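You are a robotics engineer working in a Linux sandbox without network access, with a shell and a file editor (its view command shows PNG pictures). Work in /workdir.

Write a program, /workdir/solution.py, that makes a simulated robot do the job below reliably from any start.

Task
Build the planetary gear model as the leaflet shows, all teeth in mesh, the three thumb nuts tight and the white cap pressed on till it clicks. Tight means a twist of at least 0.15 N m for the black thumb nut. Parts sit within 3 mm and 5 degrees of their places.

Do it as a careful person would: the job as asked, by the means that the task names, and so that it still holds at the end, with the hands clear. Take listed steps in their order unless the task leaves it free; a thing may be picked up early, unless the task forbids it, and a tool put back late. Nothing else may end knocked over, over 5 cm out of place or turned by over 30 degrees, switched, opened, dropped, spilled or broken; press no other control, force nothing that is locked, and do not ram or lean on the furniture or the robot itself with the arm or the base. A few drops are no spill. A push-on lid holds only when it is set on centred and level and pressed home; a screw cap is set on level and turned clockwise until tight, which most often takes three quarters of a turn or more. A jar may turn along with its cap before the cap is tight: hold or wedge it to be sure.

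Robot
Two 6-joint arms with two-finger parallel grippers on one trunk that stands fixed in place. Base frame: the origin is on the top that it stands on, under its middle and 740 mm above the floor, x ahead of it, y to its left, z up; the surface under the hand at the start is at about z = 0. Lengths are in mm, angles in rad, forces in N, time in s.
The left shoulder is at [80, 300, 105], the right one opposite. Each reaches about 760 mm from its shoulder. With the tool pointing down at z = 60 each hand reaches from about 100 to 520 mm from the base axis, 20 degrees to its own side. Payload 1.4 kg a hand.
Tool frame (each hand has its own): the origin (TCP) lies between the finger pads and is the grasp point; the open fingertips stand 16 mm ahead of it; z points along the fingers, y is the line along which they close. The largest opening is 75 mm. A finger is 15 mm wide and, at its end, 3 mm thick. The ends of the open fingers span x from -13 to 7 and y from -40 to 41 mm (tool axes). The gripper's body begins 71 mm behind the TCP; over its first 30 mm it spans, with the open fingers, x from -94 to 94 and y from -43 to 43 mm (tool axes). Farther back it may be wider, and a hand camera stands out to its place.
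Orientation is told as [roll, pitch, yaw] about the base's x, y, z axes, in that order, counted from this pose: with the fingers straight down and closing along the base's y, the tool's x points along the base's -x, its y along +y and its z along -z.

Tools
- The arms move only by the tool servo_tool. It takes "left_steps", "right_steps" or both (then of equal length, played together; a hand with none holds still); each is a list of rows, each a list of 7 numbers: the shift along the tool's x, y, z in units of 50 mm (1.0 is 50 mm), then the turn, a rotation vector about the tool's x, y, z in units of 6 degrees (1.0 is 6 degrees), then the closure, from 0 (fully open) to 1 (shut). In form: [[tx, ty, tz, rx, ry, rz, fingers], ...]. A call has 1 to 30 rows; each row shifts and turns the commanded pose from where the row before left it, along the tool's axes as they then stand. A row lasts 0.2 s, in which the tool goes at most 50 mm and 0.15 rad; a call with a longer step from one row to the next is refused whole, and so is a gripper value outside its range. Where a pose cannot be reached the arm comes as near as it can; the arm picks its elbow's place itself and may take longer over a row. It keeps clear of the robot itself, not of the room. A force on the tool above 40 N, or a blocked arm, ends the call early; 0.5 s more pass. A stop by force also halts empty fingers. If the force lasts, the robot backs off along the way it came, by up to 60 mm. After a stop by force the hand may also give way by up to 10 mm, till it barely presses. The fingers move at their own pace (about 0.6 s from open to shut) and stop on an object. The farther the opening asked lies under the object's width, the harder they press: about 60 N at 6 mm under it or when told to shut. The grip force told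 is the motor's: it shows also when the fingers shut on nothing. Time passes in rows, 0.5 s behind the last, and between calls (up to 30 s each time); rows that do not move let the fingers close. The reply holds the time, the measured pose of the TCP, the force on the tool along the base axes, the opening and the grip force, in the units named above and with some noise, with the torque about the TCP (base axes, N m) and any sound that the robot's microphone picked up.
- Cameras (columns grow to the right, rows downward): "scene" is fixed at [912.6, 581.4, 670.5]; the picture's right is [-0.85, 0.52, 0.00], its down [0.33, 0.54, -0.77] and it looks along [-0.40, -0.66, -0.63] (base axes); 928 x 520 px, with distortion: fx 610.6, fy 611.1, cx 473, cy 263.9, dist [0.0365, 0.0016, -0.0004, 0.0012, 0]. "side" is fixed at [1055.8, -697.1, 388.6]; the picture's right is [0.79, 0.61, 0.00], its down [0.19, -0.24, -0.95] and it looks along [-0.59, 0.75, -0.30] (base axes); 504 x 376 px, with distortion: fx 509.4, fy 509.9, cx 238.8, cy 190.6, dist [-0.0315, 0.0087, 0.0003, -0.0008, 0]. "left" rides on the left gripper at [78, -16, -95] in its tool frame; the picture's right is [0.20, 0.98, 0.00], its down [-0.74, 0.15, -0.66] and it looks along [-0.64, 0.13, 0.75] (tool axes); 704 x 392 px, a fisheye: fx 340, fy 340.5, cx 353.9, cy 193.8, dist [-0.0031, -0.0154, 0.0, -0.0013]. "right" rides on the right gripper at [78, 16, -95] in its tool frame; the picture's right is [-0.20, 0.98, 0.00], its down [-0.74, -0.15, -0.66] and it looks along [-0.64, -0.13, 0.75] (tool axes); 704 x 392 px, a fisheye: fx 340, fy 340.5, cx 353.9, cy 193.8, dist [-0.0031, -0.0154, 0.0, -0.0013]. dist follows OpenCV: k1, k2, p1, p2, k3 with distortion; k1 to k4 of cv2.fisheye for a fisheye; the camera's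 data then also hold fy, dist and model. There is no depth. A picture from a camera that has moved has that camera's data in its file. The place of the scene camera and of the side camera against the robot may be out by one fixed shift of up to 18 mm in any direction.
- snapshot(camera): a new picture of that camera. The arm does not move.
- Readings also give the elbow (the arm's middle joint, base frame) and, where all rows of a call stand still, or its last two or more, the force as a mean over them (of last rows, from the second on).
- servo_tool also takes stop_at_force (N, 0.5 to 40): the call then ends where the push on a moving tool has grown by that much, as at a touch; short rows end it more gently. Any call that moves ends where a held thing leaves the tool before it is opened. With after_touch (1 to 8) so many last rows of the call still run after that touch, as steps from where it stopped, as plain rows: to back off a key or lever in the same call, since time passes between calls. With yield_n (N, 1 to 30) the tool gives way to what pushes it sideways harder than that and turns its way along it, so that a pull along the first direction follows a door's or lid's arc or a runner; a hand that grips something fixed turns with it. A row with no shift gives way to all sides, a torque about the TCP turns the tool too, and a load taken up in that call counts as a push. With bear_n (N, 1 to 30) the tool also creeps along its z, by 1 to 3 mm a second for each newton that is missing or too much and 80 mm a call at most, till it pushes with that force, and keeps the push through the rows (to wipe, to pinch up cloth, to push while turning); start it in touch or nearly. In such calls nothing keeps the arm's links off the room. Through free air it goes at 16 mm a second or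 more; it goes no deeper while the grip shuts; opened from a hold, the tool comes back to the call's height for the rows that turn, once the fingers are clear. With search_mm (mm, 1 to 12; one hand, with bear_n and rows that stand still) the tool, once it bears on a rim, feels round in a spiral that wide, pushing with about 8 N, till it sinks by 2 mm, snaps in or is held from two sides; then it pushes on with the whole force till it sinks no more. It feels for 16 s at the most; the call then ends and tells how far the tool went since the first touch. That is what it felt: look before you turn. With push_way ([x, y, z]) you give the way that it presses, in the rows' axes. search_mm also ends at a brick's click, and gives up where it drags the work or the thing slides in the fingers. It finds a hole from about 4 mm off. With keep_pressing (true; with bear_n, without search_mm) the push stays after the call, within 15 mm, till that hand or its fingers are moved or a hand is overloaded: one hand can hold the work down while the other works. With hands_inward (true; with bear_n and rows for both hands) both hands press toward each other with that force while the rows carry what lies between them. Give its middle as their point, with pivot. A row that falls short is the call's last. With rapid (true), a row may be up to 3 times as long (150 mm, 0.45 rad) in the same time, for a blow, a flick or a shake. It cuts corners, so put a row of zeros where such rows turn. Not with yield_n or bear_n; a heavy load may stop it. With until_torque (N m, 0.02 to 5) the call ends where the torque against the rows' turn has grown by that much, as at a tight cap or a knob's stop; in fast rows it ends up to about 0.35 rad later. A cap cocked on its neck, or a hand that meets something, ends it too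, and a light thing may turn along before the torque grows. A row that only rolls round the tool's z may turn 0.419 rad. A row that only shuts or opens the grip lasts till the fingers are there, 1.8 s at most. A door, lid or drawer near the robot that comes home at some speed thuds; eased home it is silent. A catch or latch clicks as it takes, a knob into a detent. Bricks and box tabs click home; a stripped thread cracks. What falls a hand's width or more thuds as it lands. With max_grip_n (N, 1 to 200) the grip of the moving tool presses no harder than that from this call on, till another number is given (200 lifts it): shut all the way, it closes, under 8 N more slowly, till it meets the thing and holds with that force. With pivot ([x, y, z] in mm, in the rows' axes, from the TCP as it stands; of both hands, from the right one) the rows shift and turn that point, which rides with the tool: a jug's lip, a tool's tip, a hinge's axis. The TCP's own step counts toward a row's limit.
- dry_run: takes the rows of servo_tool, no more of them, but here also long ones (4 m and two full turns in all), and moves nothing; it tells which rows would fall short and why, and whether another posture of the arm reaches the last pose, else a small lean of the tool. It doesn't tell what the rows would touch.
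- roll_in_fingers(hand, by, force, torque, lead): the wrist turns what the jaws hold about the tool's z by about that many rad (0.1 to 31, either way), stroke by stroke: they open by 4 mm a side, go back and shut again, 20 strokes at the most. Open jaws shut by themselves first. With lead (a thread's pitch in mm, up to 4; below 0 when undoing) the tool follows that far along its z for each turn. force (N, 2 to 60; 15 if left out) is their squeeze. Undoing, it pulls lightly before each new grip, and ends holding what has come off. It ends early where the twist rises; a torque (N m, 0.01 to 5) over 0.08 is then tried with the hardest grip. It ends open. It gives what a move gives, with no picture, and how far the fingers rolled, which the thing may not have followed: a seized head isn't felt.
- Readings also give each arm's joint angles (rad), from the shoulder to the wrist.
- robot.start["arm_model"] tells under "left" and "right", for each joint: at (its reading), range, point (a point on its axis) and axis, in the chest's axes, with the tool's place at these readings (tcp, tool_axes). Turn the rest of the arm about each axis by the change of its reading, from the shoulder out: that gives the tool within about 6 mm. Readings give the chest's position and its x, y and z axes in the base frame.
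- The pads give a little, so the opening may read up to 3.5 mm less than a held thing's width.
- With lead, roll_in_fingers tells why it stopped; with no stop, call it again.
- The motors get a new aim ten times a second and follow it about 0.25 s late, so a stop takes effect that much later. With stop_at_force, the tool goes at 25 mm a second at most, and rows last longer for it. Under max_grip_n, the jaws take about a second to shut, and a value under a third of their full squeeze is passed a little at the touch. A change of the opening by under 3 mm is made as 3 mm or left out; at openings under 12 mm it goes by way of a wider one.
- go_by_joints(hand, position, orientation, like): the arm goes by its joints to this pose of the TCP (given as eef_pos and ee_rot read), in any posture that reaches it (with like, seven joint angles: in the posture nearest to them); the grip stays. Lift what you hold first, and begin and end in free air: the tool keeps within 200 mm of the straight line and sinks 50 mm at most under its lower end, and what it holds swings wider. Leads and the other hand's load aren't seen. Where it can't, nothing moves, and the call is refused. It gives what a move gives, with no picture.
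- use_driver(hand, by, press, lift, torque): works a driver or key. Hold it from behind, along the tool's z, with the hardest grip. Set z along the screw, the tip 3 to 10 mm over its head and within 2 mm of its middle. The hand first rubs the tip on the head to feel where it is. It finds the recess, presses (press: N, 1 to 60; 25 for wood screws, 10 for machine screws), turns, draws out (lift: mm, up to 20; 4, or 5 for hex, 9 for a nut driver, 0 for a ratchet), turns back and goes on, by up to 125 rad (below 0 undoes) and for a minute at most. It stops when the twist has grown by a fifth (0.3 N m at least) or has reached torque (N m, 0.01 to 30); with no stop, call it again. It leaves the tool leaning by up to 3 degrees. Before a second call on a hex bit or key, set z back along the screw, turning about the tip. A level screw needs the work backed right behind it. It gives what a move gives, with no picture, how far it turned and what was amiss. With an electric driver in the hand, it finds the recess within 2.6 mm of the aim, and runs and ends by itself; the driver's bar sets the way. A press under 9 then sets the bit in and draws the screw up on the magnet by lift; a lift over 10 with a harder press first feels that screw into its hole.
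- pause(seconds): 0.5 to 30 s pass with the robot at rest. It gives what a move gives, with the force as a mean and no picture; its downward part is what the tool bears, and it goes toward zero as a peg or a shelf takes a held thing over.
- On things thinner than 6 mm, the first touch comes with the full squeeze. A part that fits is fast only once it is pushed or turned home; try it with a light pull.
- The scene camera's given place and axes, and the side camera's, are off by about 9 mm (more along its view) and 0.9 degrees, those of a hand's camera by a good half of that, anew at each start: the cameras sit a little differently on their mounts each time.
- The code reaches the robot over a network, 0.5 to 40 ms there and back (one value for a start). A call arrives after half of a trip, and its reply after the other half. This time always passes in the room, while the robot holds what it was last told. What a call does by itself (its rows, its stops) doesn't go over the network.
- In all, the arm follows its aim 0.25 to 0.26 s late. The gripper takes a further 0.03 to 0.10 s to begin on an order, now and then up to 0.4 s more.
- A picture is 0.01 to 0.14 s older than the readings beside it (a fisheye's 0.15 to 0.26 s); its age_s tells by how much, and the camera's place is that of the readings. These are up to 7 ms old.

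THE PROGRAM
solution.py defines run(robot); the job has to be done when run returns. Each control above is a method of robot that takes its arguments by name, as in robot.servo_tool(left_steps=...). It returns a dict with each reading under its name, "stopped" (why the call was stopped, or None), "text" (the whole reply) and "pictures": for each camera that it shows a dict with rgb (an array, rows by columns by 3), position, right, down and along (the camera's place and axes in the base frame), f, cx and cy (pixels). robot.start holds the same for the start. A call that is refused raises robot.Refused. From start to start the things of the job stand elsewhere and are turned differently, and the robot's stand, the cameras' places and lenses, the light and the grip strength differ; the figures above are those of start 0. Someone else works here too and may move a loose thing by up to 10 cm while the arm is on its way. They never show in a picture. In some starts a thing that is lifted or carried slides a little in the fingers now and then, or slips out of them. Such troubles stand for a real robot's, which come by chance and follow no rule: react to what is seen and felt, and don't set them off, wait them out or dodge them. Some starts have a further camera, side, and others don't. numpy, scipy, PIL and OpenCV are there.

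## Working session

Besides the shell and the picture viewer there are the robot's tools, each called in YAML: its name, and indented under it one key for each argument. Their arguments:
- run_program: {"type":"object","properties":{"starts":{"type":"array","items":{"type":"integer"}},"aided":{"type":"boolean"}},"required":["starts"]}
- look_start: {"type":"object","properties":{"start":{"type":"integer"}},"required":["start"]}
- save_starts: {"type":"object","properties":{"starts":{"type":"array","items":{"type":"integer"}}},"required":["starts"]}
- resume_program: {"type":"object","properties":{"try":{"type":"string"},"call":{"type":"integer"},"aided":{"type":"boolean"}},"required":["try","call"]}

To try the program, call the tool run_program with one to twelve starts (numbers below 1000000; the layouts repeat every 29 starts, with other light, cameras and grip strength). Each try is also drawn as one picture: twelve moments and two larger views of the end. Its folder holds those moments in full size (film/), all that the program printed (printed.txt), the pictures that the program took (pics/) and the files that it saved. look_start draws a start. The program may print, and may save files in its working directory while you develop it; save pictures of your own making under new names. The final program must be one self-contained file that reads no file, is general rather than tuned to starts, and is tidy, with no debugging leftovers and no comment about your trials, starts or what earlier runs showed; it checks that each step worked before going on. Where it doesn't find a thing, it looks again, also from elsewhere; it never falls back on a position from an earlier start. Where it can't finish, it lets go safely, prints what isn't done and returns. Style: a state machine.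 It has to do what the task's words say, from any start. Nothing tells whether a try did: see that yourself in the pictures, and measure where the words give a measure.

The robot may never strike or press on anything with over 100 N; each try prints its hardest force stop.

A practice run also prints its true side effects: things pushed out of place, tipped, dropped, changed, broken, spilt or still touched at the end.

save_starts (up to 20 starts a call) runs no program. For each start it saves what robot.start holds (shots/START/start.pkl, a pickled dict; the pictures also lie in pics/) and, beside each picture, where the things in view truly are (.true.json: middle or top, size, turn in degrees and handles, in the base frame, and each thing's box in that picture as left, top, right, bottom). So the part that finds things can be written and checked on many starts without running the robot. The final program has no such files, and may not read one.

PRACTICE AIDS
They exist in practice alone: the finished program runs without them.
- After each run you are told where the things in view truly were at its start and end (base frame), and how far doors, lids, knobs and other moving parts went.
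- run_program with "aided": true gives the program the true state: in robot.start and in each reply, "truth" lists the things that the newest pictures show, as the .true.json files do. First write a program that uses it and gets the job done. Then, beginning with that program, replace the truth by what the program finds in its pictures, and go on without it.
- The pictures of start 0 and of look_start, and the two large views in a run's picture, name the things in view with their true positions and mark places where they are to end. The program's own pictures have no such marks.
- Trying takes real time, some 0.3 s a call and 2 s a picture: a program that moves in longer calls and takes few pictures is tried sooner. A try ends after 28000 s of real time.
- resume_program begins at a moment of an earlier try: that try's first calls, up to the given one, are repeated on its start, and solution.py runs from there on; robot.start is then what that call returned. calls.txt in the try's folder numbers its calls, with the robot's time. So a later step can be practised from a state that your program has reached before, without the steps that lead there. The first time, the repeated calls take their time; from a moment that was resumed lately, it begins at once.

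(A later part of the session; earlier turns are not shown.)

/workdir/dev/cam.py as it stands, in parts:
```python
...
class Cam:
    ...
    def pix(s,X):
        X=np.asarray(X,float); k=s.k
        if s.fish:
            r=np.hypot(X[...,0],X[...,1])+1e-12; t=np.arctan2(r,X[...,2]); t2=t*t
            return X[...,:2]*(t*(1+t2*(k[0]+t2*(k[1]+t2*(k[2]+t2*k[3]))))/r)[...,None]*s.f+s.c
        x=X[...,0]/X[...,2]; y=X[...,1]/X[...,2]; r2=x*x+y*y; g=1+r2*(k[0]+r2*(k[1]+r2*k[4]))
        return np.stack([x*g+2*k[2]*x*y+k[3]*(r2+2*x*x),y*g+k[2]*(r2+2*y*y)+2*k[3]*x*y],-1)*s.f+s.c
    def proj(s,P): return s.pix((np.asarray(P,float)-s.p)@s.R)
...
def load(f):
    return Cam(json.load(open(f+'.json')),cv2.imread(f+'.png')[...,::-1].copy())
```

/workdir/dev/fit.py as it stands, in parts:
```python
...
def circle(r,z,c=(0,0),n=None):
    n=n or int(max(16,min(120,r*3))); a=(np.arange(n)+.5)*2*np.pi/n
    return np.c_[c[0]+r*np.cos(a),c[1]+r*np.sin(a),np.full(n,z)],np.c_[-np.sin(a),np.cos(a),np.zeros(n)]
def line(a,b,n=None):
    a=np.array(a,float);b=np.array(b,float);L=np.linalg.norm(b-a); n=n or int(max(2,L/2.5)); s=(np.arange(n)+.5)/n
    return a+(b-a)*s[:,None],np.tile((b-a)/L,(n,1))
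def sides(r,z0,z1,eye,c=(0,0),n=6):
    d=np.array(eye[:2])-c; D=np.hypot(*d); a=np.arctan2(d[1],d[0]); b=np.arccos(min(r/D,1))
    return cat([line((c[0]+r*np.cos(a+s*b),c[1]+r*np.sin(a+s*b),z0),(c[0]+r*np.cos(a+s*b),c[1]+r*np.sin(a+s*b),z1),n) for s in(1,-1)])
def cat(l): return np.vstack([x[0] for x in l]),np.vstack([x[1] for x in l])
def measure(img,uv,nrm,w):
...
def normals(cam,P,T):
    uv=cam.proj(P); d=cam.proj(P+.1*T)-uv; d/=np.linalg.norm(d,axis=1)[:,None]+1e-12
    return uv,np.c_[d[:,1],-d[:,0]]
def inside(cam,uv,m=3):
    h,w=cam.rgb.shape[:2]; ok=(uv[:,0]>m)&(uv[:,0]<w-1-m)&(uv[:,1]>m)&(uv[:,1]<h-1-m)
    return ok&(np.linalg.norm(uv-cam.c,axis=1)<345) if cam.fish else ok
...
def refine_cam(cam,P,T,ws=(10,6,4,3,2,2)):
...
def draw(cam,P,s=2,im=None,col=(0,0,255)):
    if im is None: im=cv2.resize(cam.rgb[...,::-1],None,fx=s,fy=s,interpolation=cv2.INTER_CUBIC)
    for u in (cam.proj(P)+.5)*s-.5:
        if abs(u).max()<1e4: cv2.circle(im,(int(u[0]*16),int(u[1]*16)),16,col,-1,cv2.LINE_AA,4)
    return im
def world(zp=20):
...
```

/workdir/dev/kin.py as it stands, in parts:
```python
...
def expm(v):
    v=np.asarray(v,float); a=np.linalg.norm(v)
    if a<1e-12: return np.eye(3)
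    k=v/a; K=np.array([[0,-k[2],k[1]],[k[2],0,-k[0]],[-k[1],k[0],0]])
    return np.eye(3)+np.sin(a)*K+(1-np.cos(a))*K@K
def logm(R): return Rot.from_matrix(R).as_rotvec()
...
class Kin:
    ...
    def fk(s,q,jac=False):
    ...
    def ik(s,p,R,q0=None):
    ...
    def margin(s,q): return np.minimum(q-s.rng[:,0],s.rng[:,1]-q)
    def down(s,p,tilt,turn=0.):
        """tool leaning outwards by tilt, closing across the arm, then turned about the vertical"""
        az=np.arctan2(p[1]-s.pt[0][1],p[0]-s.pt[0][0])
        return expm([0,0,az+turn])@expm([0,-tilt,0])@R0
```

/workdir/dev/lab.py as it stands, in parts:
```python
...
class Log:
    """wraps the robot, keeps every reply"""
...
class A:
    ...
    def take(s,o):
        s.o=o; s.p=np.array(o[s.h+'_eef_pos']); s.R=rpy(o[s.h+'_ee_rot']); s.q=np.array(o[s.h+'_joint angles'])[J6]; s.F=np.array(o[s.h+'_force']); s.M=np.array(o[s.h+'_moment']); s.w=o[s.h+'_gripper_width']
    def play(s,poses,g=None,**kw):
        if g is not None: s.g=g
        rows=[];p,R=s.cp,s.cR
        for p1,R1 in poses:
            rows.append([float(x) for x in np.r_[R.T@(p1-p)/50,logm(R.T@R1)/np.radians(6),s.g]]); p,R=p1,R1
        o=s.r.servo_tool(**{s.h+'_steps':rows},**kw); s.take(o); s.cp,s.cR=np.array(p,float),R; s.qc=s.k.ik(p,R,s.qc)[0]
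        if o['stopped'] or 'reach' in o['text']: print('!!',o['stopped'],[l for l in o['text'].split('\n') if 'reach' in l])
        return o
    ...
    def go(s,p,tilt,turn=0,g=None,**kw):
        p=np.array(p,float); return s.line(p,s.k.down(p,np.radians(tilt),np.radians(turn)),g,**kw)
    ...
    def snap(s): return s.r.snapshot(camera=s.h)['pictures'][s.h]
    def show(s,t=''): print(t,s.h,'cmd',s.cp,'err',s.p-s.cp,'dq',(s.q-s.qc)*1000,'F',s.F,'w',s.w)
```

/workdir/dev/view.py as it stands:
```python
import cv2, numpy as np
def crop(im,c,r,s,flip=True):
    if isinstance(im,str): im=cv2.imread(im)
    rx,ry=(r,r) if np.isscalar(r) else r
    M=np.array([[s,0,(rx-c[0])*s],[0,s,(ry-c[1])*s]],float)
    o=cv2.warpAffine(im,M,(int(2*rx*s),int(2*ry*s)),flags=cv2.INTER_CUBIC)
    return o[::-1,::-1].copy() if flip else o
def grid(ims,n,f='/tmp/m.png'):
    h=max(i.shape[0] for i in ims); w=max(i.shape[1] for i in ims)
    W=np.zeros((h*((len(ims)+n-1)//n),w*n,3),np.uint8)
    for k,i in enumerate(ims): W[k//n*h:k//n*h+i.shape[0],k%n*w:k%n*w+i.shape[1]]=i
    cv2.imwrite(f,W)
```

View /tmp/m.png

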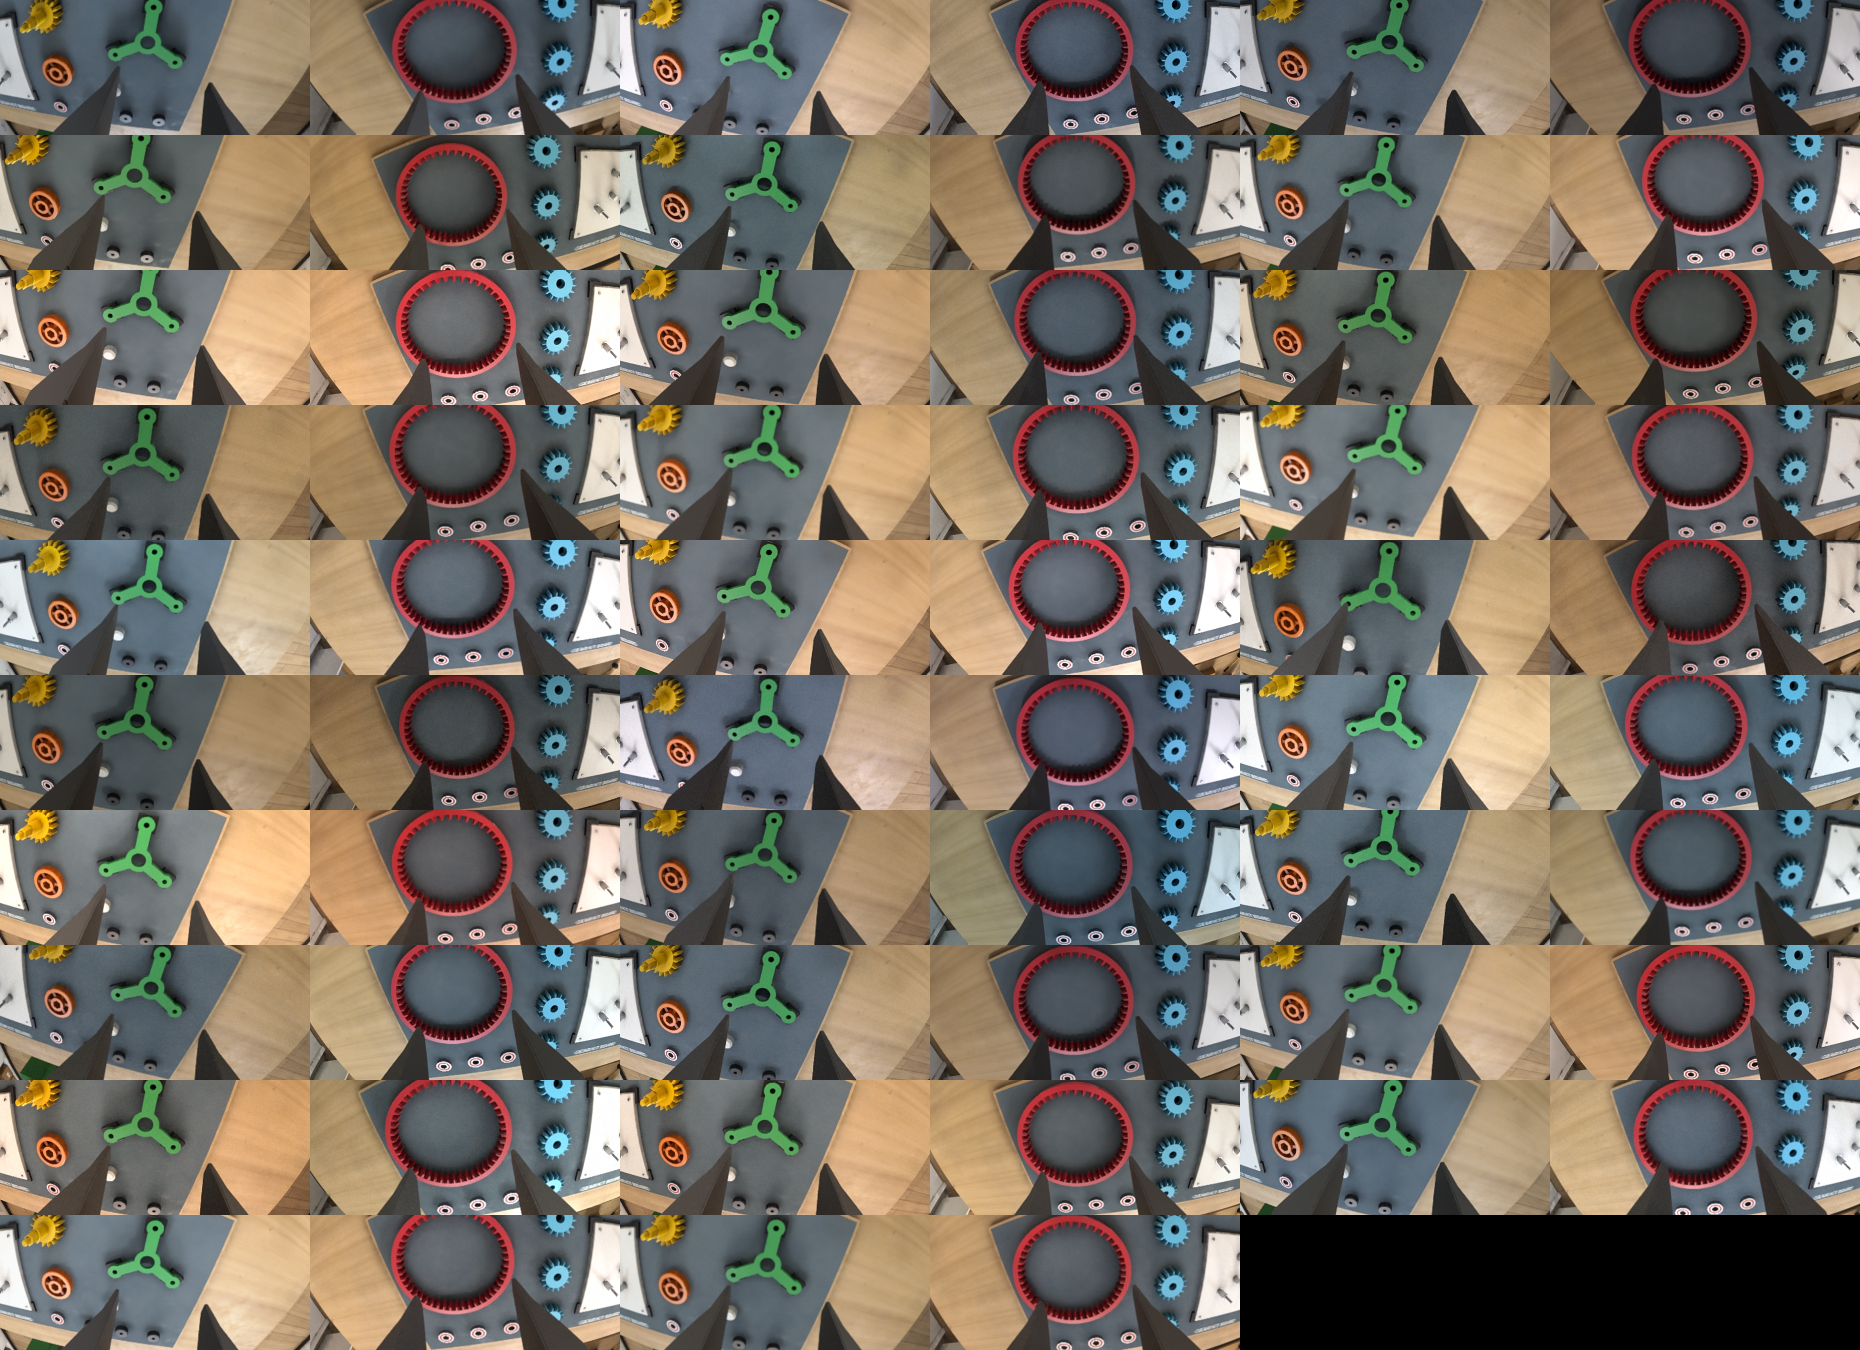

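```bash
cd /workdir/dev; cat >> fit.py <<'EOF'
def tensor(rgb,sig):
    img=cv2.GaussianBlur(rgb.astype('f4'),(0,0),.8); gx=cv2.Sobel(img,-1,1,0)/8; gy=cv2.Sobel(img,-1,0,1)/8
    a=(gx*gx-gy*gy).sum(2); b=2*(gx*gy).sum(2); m=np.hypot(a,b)+1e-6; s=np.minimum(np.sqrt(m)/12,1)/m
    o=cv2.GaussianBlur(np.dstack([a*s,b*s]),(0,0),sig); o[[0,-1]]=0; o[:,[0,-1]]=0
    return o
def cem(cam,P,T,sd=(8,8,8,.04,.04,.04),seed=0,N=2500):
    rng=np.random.default_rng(seed); sd=np.array(sd,float); h,w=cam.rgb.shape[:2]
    uv,n=normals(cam,P,T); ok=inside(cam,uv,-20); idx=np.where(ok)[0]; idx=rng.permutation(idx)[:350]; P=P[idx]; uv=uv[idx]; n=n[idx]
    o=np.c_[n[:,0]**2-n[:,1]**2,2*n[:,0]*n[:,1]].astype('f4')
    f=lambda e:cam.pix((P-cam.p-e[:3])@(expm(e[3:])@cam.R))
    mu=np.zeros(6); C=np.diag(sd**2)
    for sig in(5,5,4,4,3,3,2,2,1.5,1):
        Tn=tensor(cam.rgb,sig); u0=f(mu); J=np.stack([(f(mu+np.eye(6)[i]*sd[i]*.01)-u0)/(sd[i]*.01) for i in range(6)])
        E=rng.multivariate_normal(np.zeros(6),C,N); U=(u0.ravel()+E@J.reshape(6,-1)).reshape(N,-1,2).astype('f4')
        S=(cv2.remap(Tn,U,None,cv2.INTER_NEAREST)*o).sum((1,2))
        b=E[np.argsort(-S)[:N//40]]; m=b.mean(0); C=np.cov(b.T)*1.3+np.diag((sd*.02)**2); mu=mu+m
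    cam.p=cam.p+mu[:3]; cam.R=expm(mu[3:])@cam.R
    return S.max()/len(P)
def true_cam(cam,P,T,tries=2,**kw):
    import copy; best=None
    for s in range(tries):
        c=copy.copy(cam); cem(c,P,T,seed=s,**kw); r=refine_cam(c,P,T,(3,2,2))
        if best is None or r[0]<best[0][0]: best=(r,c)
    return best
EOF
python3 -c "
from fit import *
from view import *
import glob,time
np.set_printoptions(precision=2,suppress=True)
P,T=world(); ims=[]
for f in sorted(glob.glob('../runs/004_start0/pics/*t.png')):
    c0=load(f[:-4]); t=time.time(); r,c=true_cam(c0,P,T)
    print(f[-13:],r,c.p-c0.p,np.degrees(logm(c.R@c0.R.T)),round(time.time()-t,1))
    ims.append(draw(c,P,1.3)[:330])
grid(ims[3:19:2],2)
"
```

```text
/000_left.png (np.float64(0.32824512078046464), 450) [-6.36 -6.47  0.69] [ 1.78 -2.85 -2.34] 0.5
000_right.png (np.float64(0.26011548494860415), 481) [-6.07  2.61 -9.  ] [ 0.35 -2.95 -2.75] 0.5
002_right.png (np.float64(0.35307383707363255), 721) [-10.71   3.9   -6.56] [ 1.99 -1.28 -3.07] 0.5
004_right.png (np.float64(0.40281900084661426), 521) [-7.39 -3.53 -4.27] [ 2.95 -2.05 -4.23] 0.5
169_right.png (np.float64(0.35358863229354964), 485) [-6.7   6.33 -3.75] [ 2.46 -1.05 -2.53] 0.5
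172_right.png (np.float64(0.3840567226761662), 524) [-11.98   4.95  -1.43] [ 1.96 -1.13 -2.71] 0.5
174_right.png (np.float64(0.3428380806917968), 776) [-7.08 13.76 -8.61] [ 1.72 -2.29 -1.64] 0.5
176_right.png (np.float64(0.35330532597580777), 731) [-10.4    7.06   1.91] [ 1.87 -2.45 -2.69] 0.5
178_right.png (np.float64(0.3035278359989969), 258) [-10.42  12.48  -7.  ] [ 1.89 -3.01 -1.78] 0.4
180_right.png (np.float64(0.2700424362185332), 252) [-4.97  6.49 -4.34] [ 1.64 -2.37 -2.86] 0.4
183_right.png (np.float64(0.3293132052838943), 285) [  3.34   8.96 -10.72] [ 1.43 -2.55 -1.6 ] 0.5
/186_left.png (np.float64(0.3230711043786615), 831) [-9.65 -0.21  5.77] [ 2.12 -2.    0.21] 0.5
/188_left.png (np.float64(0.3845778336245028), 828) [-5.17 -9.12  5.28] [ 1.73 -3.03 -0.95] 0.5
/190_left.png (np.float64(0.3277328350881421), 660) [-11.32 -10.6    3.85] [ 1.39 -3.51 -1.96] 0.5
/192_left.png (np.float64(0.493671682343358), 689) [-10.42 -10.05  14.75] [ 1.65 -3.7  -1.54] 0.5
/195_left.png (np.float64(0.6166382502454084), 387) [ -7.22 -12.41   4.12] [ 1.65 -2.27 -2.61] 0.5
/197_left.png (np.float64(0.3422738815152741), 153) [ -7.65 -11.52   5.77] [ 1.97 -1.54 -1.79] 0.4
/199_left.png (np.float64(0.2527934571103435), 377) [-2.8  -6.38  3.98] [ 2.55 -2.46 -1.97] 0.5
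/201_left.png (np.float64(0.35409155286007915), 698) [-8.11 -3.07 -1.1 ] [ 1.8  -4.21  0.05] 0.5
/203_left.png (np.float64(0.3647617592146294), 524) [ -8.52 -12.49   4.92] [ 1.17 -4.45 -0.79] 0.5
/206_left.png (np.float64(0.36084189576073733), 592) [ -6.5  -11.21  14.62] [ 1.03 -4.48 -0.97] 0.5
```

View /tmp/m.png

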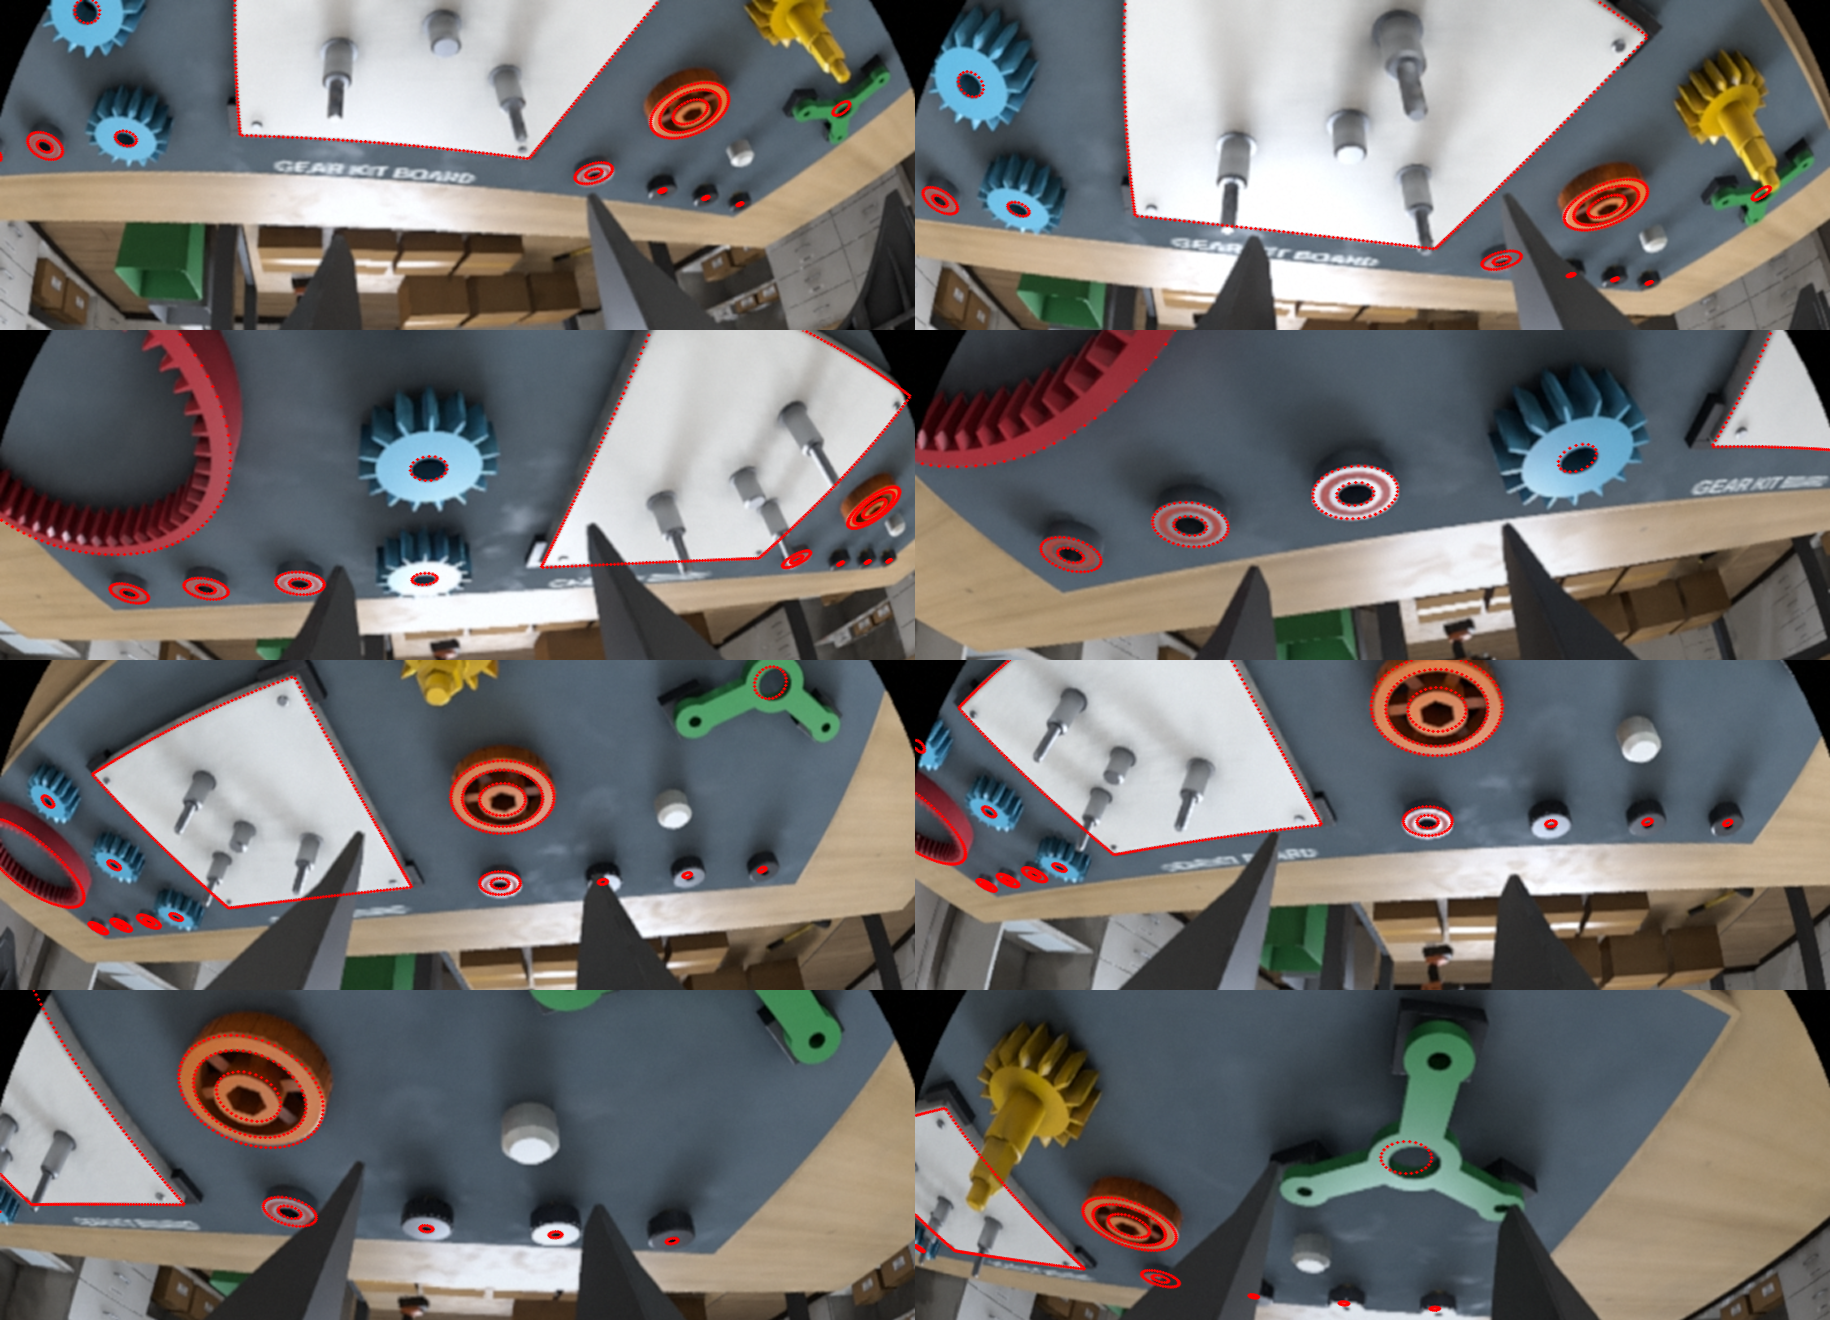

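```bash
cd /workdir; cat > solution.py <<'EOF'
import sys; sys.path.insert(0,'/workdir/dev')
from lab import *
def run(robot):
    r=Log(robot); L=A(r,'left'); R=A(r,'right')
    rng=np.random.default_rng(0)
    def look(a):
        a.take(r.pause(seconds=0.5)); a.snap()
    R.go([450,-260,80],15,25); R.snap(); look(R)
    for i in range(6): R.take(r.pause(seconds=0.5)); R.show()
    look(R)
    q0=R.qc.copy()
    for j in range(6):
        for d in(-.08,.08):
            q=q0.copy(); q[j]+=d; R.play([R.k.fk(q),R.k.fk(q),R.k.fk((q+q0)/2),R.k.fk(q0)]); look(R)
    for a,ys in((R,(-330,-240)),(L,(170,300))):
        n=0
        while n<16:
            p=np.array([rng.uniform(380,530),rng.uniform(*ys),rng.uniform(60,130) if a is R else rng.uniform(100,140)]); t=rng.uniform(5,30); turn=rng.uniform(-10,45)*(1 if a is R else -1)
            q,e=a.k.ik(p,a.k.down(p,np.radians(t),np.radians(turn)))
            if e>1e-2 or a.k.margin(q).min()<.05: continue
            a.go(p,t,turn); look(a); n+=1
        a.go([400,300*(1 if a is L else -1),120],5)
    for g in(0,.3,.5,.7,1):
        R.go([400,-300,120],5,g=g,extra=4); look(R)
        L.go([400,300,120],5,g=g,extra=4); look(L)
EOF
```

```text
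(no output)
```

run_program:
  starts: [0,3]

```text
start 0: the program ran to its end; ended at 144 s after 176 calls; force stops 0; side effects: none; picture: runs/005_start0/film.png
truly, at the start (base frame, mm): sealed bearing middle [555.0, 125.0, 13.0], turned 90.0 degrees; sealed bearing middle [555.0, -240.0, 13.0], turned 90.0 degrees; sealed bearing middle [555.0, -300.0, 13.0], turned 90.0 degrees; sealed bearing middle [555.0, -360.0, 13.0], turned 90.0 degrees; sun gear middle [375.0, 135.0, 39.0], turned 90.0 degrees; planet gear middle [370.0, -170.0, 18.0], turned 90.0 degrees; planet gear middle [455.0, -170.0, 18.0], turned 90.0 degrees; planet gear middle [540.0, -170.0, 18.0], turned 90.0 degrees; ring gear middle [415.0, -312.0, 19.0], turned 90.0 degrees; planet carrier middle [394.0, 275.0, 20.0], turned 90.0 degrees; hand wheel middle [470.0, 140.0, 16.0], turned 90.0 degrees; black thumb nut middle [555.0, 195.0, 16.0], turned 90.0 degrees; black thumb nut middle [555.0, 255.0, 16.0], turned 90.0 degrees; black thumb nut middle [555.0, 315.0, 16.0], turned 90.0 degrees; shaft cap middle [495.0, 235.0, 16.0], turned 90.0 degrees; gear model base middle [460.0, -20.0, 34.0], turned 90.0 degrees
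truly, at the end (base frame, mm): sealed bearing middle [555.0, 125.0, 13.0], turned 90.0 degrees; sealed bearing middle [555.0, -240.0, 13.0], turned 90.0 degrees; sealed bearing middle [555.0, -300.0, 13.0], turned 90.0 degrees; sealed bearing middle [555.0, -360.0, 13.0], turned 90.0 degrees; sun gear middle [375.0, 135.0, 39.0], turned 90.0 degrees; planet gear middle [370.0, -170.0, 18.0], turned 90.0 degrees; planet gear middle [455.0, -170.0, 18.0], turned 90.0 degrees; planet gear middle [540.0, -170.0, 18.0], turned 90.0 degrees; ring gear middle [415.0, -312.0, 19.0], turned 90.0 degrees; planet carrier middle [394.0, 275.0, 20.0], turned 90.0 degrees; hand wheel middle [470.0, 140.0, 16.0], turned 90.0 degrees; black thumb nut middle [555.0, 195.0, 16.0], turned 90.0 degrees; black thumb nut middle [555.0, 255.0, 16.0], turned 90.0 degrees; black thumb nut middle [555.0, 315.0, 16.0], turned 90.0 degrees; shaft cap middle [495.0, 235.0, 16.0], turned 90.0 degrees; gear model base middle [460.0, -20.0, 34.0], turned 90.0 degrees
 right cmd [ 450. -260.   80.] err [-2.2 -5.3 -7.5] dq [ -7.792  28.054 -12.294  19.85   16.034  15.856] F [ 8.1 -0.1  1.8] w 75.0
 right cmd [ 450. -260.   80.] err [-2.3 -5.3 -7.5] dq [ -7.792  28.054 -10.294  19.85   16.034  15.856] F [7.3 0.7 1.5] w 75.0
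 right cmd [ 450. -260.   80.] err [-2.3 -5.2 -7.5] dq [ -7.792  27.054 -10.294  19.85   16.034  15.856] F [ 7.1 -0.4  0.4] w 75.0
 right cmd [ 450. -260.   80.] err [-2.4 -5.1 -7.5] dq [ -7.792  27.054 -10.294  19.85   16.034  15.856] F [7.9 0.  1.3] w 75.0
 right cmd [ 450. -260.   80.] err [-2.5 -5.  -7.5] dq [ -7.792  27.054 -10.294  19.85   16.034  15.856] F [ 7.9 -0.3  2.3] w 75.0
 right cmd [ 450. -260.   80.] err [-2.5 -5.  -7.5] dq [ -7.792  27.054 -10.294  19.85   16.034  15.856] F [7.3 0.  1. ] w 75.0

start 3: the program ran to its end; ended at 141 s after 176 calls; force stops 0; side effects: none; picture: runs/005_start3/film.png
truly, at the start (base frame, mm): sealed bearing middle [555.0, 125.0, 13.0], turned 90.0 degrees; sealed bearing middle [555.0, -240.0, 13.0], turned 90.0 degrees; sealed bearing middle [555.0, -300.0, 13.0], turned 90.0 degrees; sealed bearing middle [555.0, -360.0, 13.0], turned 90.0 degrees; sun gear middle [375.0, 135.0, 39.0], turned 90.0 degrees; planet gear middle [370.0, -170.0, 18.0], turned 90.0 degrees; planet gear middle [455.0, -170.0, 18.0], turned 90.0 degrees; planet gear middle [540.0, -170.0, 18.0], turned 90.0 degrees; ring gear middle [415.0, -312.0, 19.0], turned 90.0 degrees; planet carrier middle [394.0, 275.0, 20.0], turned 90.0 degrees; hand wheel middle [470.0, 140.0, 16.0], turned 90.0 degrees; black thumb nut middle [555.0, 195.0, 16.0], turned 90.0 degrees; black thumb nut middle [555.0, 255.0, 16.0], turned 90.0 degrees; black thumb nut middle [555.0, 315.0, 16.0], turned 90.0 degrees; shaft cap middle [495.0, 235.0, 16.0], turned 90.0 degrees; gear model base middle [460.0, -20.0, 34.0], turned 90.0 degrees
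truly, at the end (base frame, mm): sealed bearing middle [555.0, 125.0, 13.0], turned 90.0 degrees; sealed bearing middle [555.0, -240.0, 13.0], turned 90.0 degrees; sealed bearing middle [555.0, -300.0, 13.0], turned 90.0 degrees; sealed bearing middle [555.0, -360.0, 13.0], turned 90.0 degrees; sun gear middle [375.0, 135.0, 39.0], turned 90.0 degrees; planet gear middle [370.0, -170.0, 18.0], turned 90.0 degrees; planet gear middle [455.0, -170.0, 18.0], turned 90.0 degrees; planet gear middle [540.0, -170.0, 18.0], turned 90.0 degrees; ring gear middle [415.0, -312.0, 19.0], turned 90.0 degrees; planet carrier middle [394.0, 275.0, 20.0], turned 90.0 degrees; hand wheel middle [470.0, 140.0, 16.0], turned 90.0 degrees; black thumb nut middle [555.0, 195.0, 16.0], turned 90.0 degrees; black thumb nut middle [555.0, 255.0, 16.0], turned 90.0 degrees; black thumb nut middle [555.0, 315.0, 16.0], turned 90.0 degrees; shaft cap middle [495.0, 235.0, 16.0], turned 90.0 degrees; gear model base middle [460.0, -20.0, 34.0], turned 90.0 degrees
 right cmd [ 450. -260.   80.] err [-2.1 -6.3 -9.1] dq [-8.711 31.697 -9.27  17.116 18.855 13.857] F [ 7.4 -0.3  1.8] w 75.0
 right cmd [ 450. -260.   80.] err [-2.2 -6.2 -9.1] dq [-7.711 31.697 -9.27  17.116 18.855 13.857] F [ 8.4 -0.2  2.3] w 75.0
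 right cmd [ 450. -260.   80.] err [-2.2 -6.1 -9.1] dq [-7.711 29.697 -9.27  17.116 18.855 13.857] F [ 8.1 -0.4  0.8] w 75.0
 right cmd [ 450. -260.   80.] err [-2.3 -6.  -9.1] dq [-7.711 29.697 -8.27  17.116 18.855 13.857] F [8.1 0.1 0.5] w 75.0
 right cmd [ 450. -260.   80.] err [-2.4 -5.9 -9. ] dq [-7.711 29.697 -8.27  17.116 18.855 13.857] F [ 8.8 -0.3  1.9] w 75.0
 right cmd [ 450. -260.   80.] err [-2.5 -5.7 -9.2] dq [-7.711 29.697 -8.27  17.116 18.855 13.857] F [8.  0.8 1.5] w 75.0
```

```bash
cd /workdir/dev; cat >> fit.py <<'EOF'
def hidden(P,eye,solids):
    S=np.array(solids,float); d=eye-P; o=P[:,None,:2]-S[:,:2]; a=(d[:,:2]**2).sum(1)[:,None]+1e-9; b=(o*d[:,None,:2]).sum(2); c=(o*o).sum(2)
    def span(r):
        q=b*b-a*(c-r*r); s=np.sqrt(np.maximum(q,0)); return (-b-s)/a,(-b+s)/a
    ta=(S[:,4]+.1-P[:,2:])/d[:,2:]; tb=(S[:,5]-.1-P[:,2:])/d[:,2:]
    t1,t2=span(S[:,2]-.1); lo=np.maximum(np.maximum(t1,np.minimum(ta,tb)),0); hi=np.minimum(np.minimum(t2,np.maximum(ta,tb)),1)
    i1,i2=span(S[:,3]+.1)
    return ((lo<hi)&~((S[:,3]>0)&(i1<=lo)&(hi<=i2))).any(1)
PINS=[(415,-20),(482.5,18.97),(482.5,-58.97)]
D0=dict(zp=19.,hp=85.,rs=6.,zs=38.,rt=3.,zt=58.,zm=33.,rc=8.,zc=20.,bx0=320.,bx1=597.,by0=-412.,by1=368.,rb=14.,rb1=11.5,rb2=8.5,rb3=6.1,zb=17.,rp=18.5,rph=6.5,zpl=26.,rr=78.,zr=28.,rw=27.,rw1=21.,rw2=12.,zw=23.,rn=3.,cx=405.,cr=9.,cr1=4.,zca=23.,sr=18.5,sz=26.,sr1=8.,sr2=4.,sc=76.,rsc=3.)
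def scene(D,eye):
    g=type('D',(),D); h=g.hp; E=[];S=[]
    cs=[(460-h,-20-h),(460+h,-20-h),(460+h,-20+h),(460-h,-20+h)]
    E+=[line((*cs[i],g.zp),(*cs[i-1],g.zp),50) for i in range(4)]
    cs=[(g.bx0,g.by0),(g.bx1,g.by0),(g.bx1,g.by1),(g.bx0,g.by1)]
    E+=[line((*cs[i],9),(*cs[i-1],9),70) for i in range(4)]
    for c in PINS: E+=[sides(g.rs,22,35,eye,c),sides(g.rt,42,55,eye,c),circle(g.rc,g.zc,c,16),circle(g.rs,g.zs-1,c,16)]; S+=[(*c,6,0,19,g.zs-1),(*c,3,0,19,58)]
    c=(460,-20); E+=[sides(g.rs,22,30,eye,c),circle(g.rc,g.zc,c,16),circle(g.rs,g.zm-1,c,16)]; S+=[(*c,6,0,19,g.zm-1)]
    for c in((555,125),(555,-240),(555,-300),(555,-360)): E+=[circle(r,g.zb,c,24) for r in(g.rb,g.rb1,g.rb2,g.rb3)]
    for c in((370,-170),(455,-170),(540,-170)): E+=[circle(g.rph,g.zpl,c,24),circle(g.rp,g.zpl,c,30)]; S+=[(*c,24,0,9,25)]
    E+=[circle(g.rr,g.zr,(415,-312),120)]+[circle(r,g.zw,(470,140),36) for r in(g.rw,g.rw1,g.rw2)]; S+=[(415,-312,77,66,9,27),(470,140,26,0,9,22)]
    for c in((555,195),(555,255),(555,315)): E+=[circle(g.rn,23,c,12)]
    E+=[circle(g.cr,g.zca,(g.cx,275),24)]+[circle(g.cr1,g.zca,(g.cx+45*np.cos(a),275+45*np.sin(a)),12) for a in np.radians([180,60,-60])]
    c=(375,135); E+=[circle(g.sr,g.sz,c,30),sides(g.sr1,28,42,eye,c),sides(g.sr2,62,67,eye,c)]; S+=[(*c,7.5,0,9,60),(*c,24,0,9,25)]
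    P,T=cat(E); return P,T,S
def fingermask(cam):
    m=np.zeros(cam.rgb.shape[:2],'u1'); return m
EOF
cat > ba.py <<'EOF'
from fit import *
from view import *
import glob,pickle,sys
from scipy.sparse import lil_matrix
np.set_printoptions(precision=2,suppress=True,linewidth=160)
fs=sorted(glob.glob('../runs/005_start0/pics/*t.png'))[:51]+[f'../runs/004_start0/pics/{n}.png' for n in('169_right','172_right','176_right','180_right','188_left','192_left','199_left')]
P0,T0=world(19); cams=[]
for f in fs:
    r,c=true_cam(load(f[:-4]),P0,T0); cams.append(c); c.name=f
D=dict(D0); keys=list(D)
for w in(5,4,3,2,2,2):
    A=np.zeros((len(keys),len(keys))); b=np.zeros(len(keys)); back=[]; allr=[]
    for c in cams:
        P,T,S=scene(D,c.p); uv,n=normals(c,P,T); ok=inside(c,uv)&~hidden(P,c.p,S); idx=np.where(ok)[0]
        d,g=measure(c.rgb.astype('f4'),uv[idx],n[idx],w); k=g>6; idx=idx[k]; d=d[k]; nn=n[idx]; u=uv[idx]
        Jd=np.stack([((c.proj(scene({**D,q:D[q]+.01},c.p)[0][idx])-u)*nn).sum(1)/.01 for q in keys],1)
        Jc=np.stack([((c.pix((P[idx]-c.p-e[:3])@(expm(e[3:]/100)@c.R))-u)*nn).sum(1)/.01 for e in np.eye(6)*.01],1)
        W=1/(1+(d/(w/4))**2); H=np.linalg.inv(Jc.T@(W[:,None]*Jc)); X=Jd.T@(W[:,None]*Jc)
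        A+=Jd.T@(W[:,None]*Jd)-X@H@X.T; b+=Jd.T@(W*d)-X@H@Jc.T@(W*d); back.append((H,X,Jc.T@(W*d))); allr+=list(d)
    x=np.linalg.solve(A+np.eye(len(keys))*.5,b)*1.3
    for q,v in zip(keys,x): D[q]+=v
    for c,(H,X,r) in zip(cams,back):
        e=H@(r*1.3-X.T@x); c.p=c.p+e[:3]; c.R=expm(e[3:]/100)@c.R
    print(w,np.median(np.abs(allr)))
print({k:round(float(v),2) for k,v in D.items()})
pickle.dump((D,cams),open('ba.pkl','wb'))
ims=[]
for i,ce,r in((-6,(340,100),(150,100)),(-4,(370,110),(150,100)),(-3,(380,100),(150,100)),(-2,(180,110),(150,100)),(-1,(380,100),(150,100)),(-1,(150,100),(150,100))):
    c=cams[i]; P,T,S=scene(D,c.p); im=draw(c,P[~hidden(P,c.p,S)],3); ims.append(crop(im,np.array(ce)*3,np.array(r)*3,1))
grid(ims,2)
EOF
time python3 ba.py
```

```text
5 0.6419839039444923
4 0.3801110237836838
3 0.3053508475422859
2 0.2600672021508217
2 0.2366972118616104
2 0.21800920367240906
{'zp': 18.38, 'hp': 85.06, 'rs': 5.78, 'zs': 39.08, 'rt': 2.36, 'zt': 58.0, 'zm': 34.87, 'rc': 7.99, 'zc': 19.24, 'bx0': 320.11, 'bx1': 595.64, 'by0': -408.93, 'by1': 366.16, 'rb': 14.4, 'rb1': 14.39, 'rb2': 5.36, 'rb3': 5.36, 'zb': 16.98, 'rp': 19.0, 'rph': 6.02, 'zpl': 25.94, 'rr': 78.09, 'zr': 27.98, 'rw': 27.09, 'rw1': 20.6, 'rw2': 12.09, 'zw': 19.96, 'rn': 2.66, 'cx': 404.63, 'cr': 9.0, 'cr1': 2.92, 'zca': 23.26, 'sr': 18.93, 'sz': 26.03, 'sr1': 8.57, 'sr2': 4.22, 'sc': 76.0, 'rsc': 3.0}
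real	0m54.076s
user	1m41.249s
sys	0m1.899s
```

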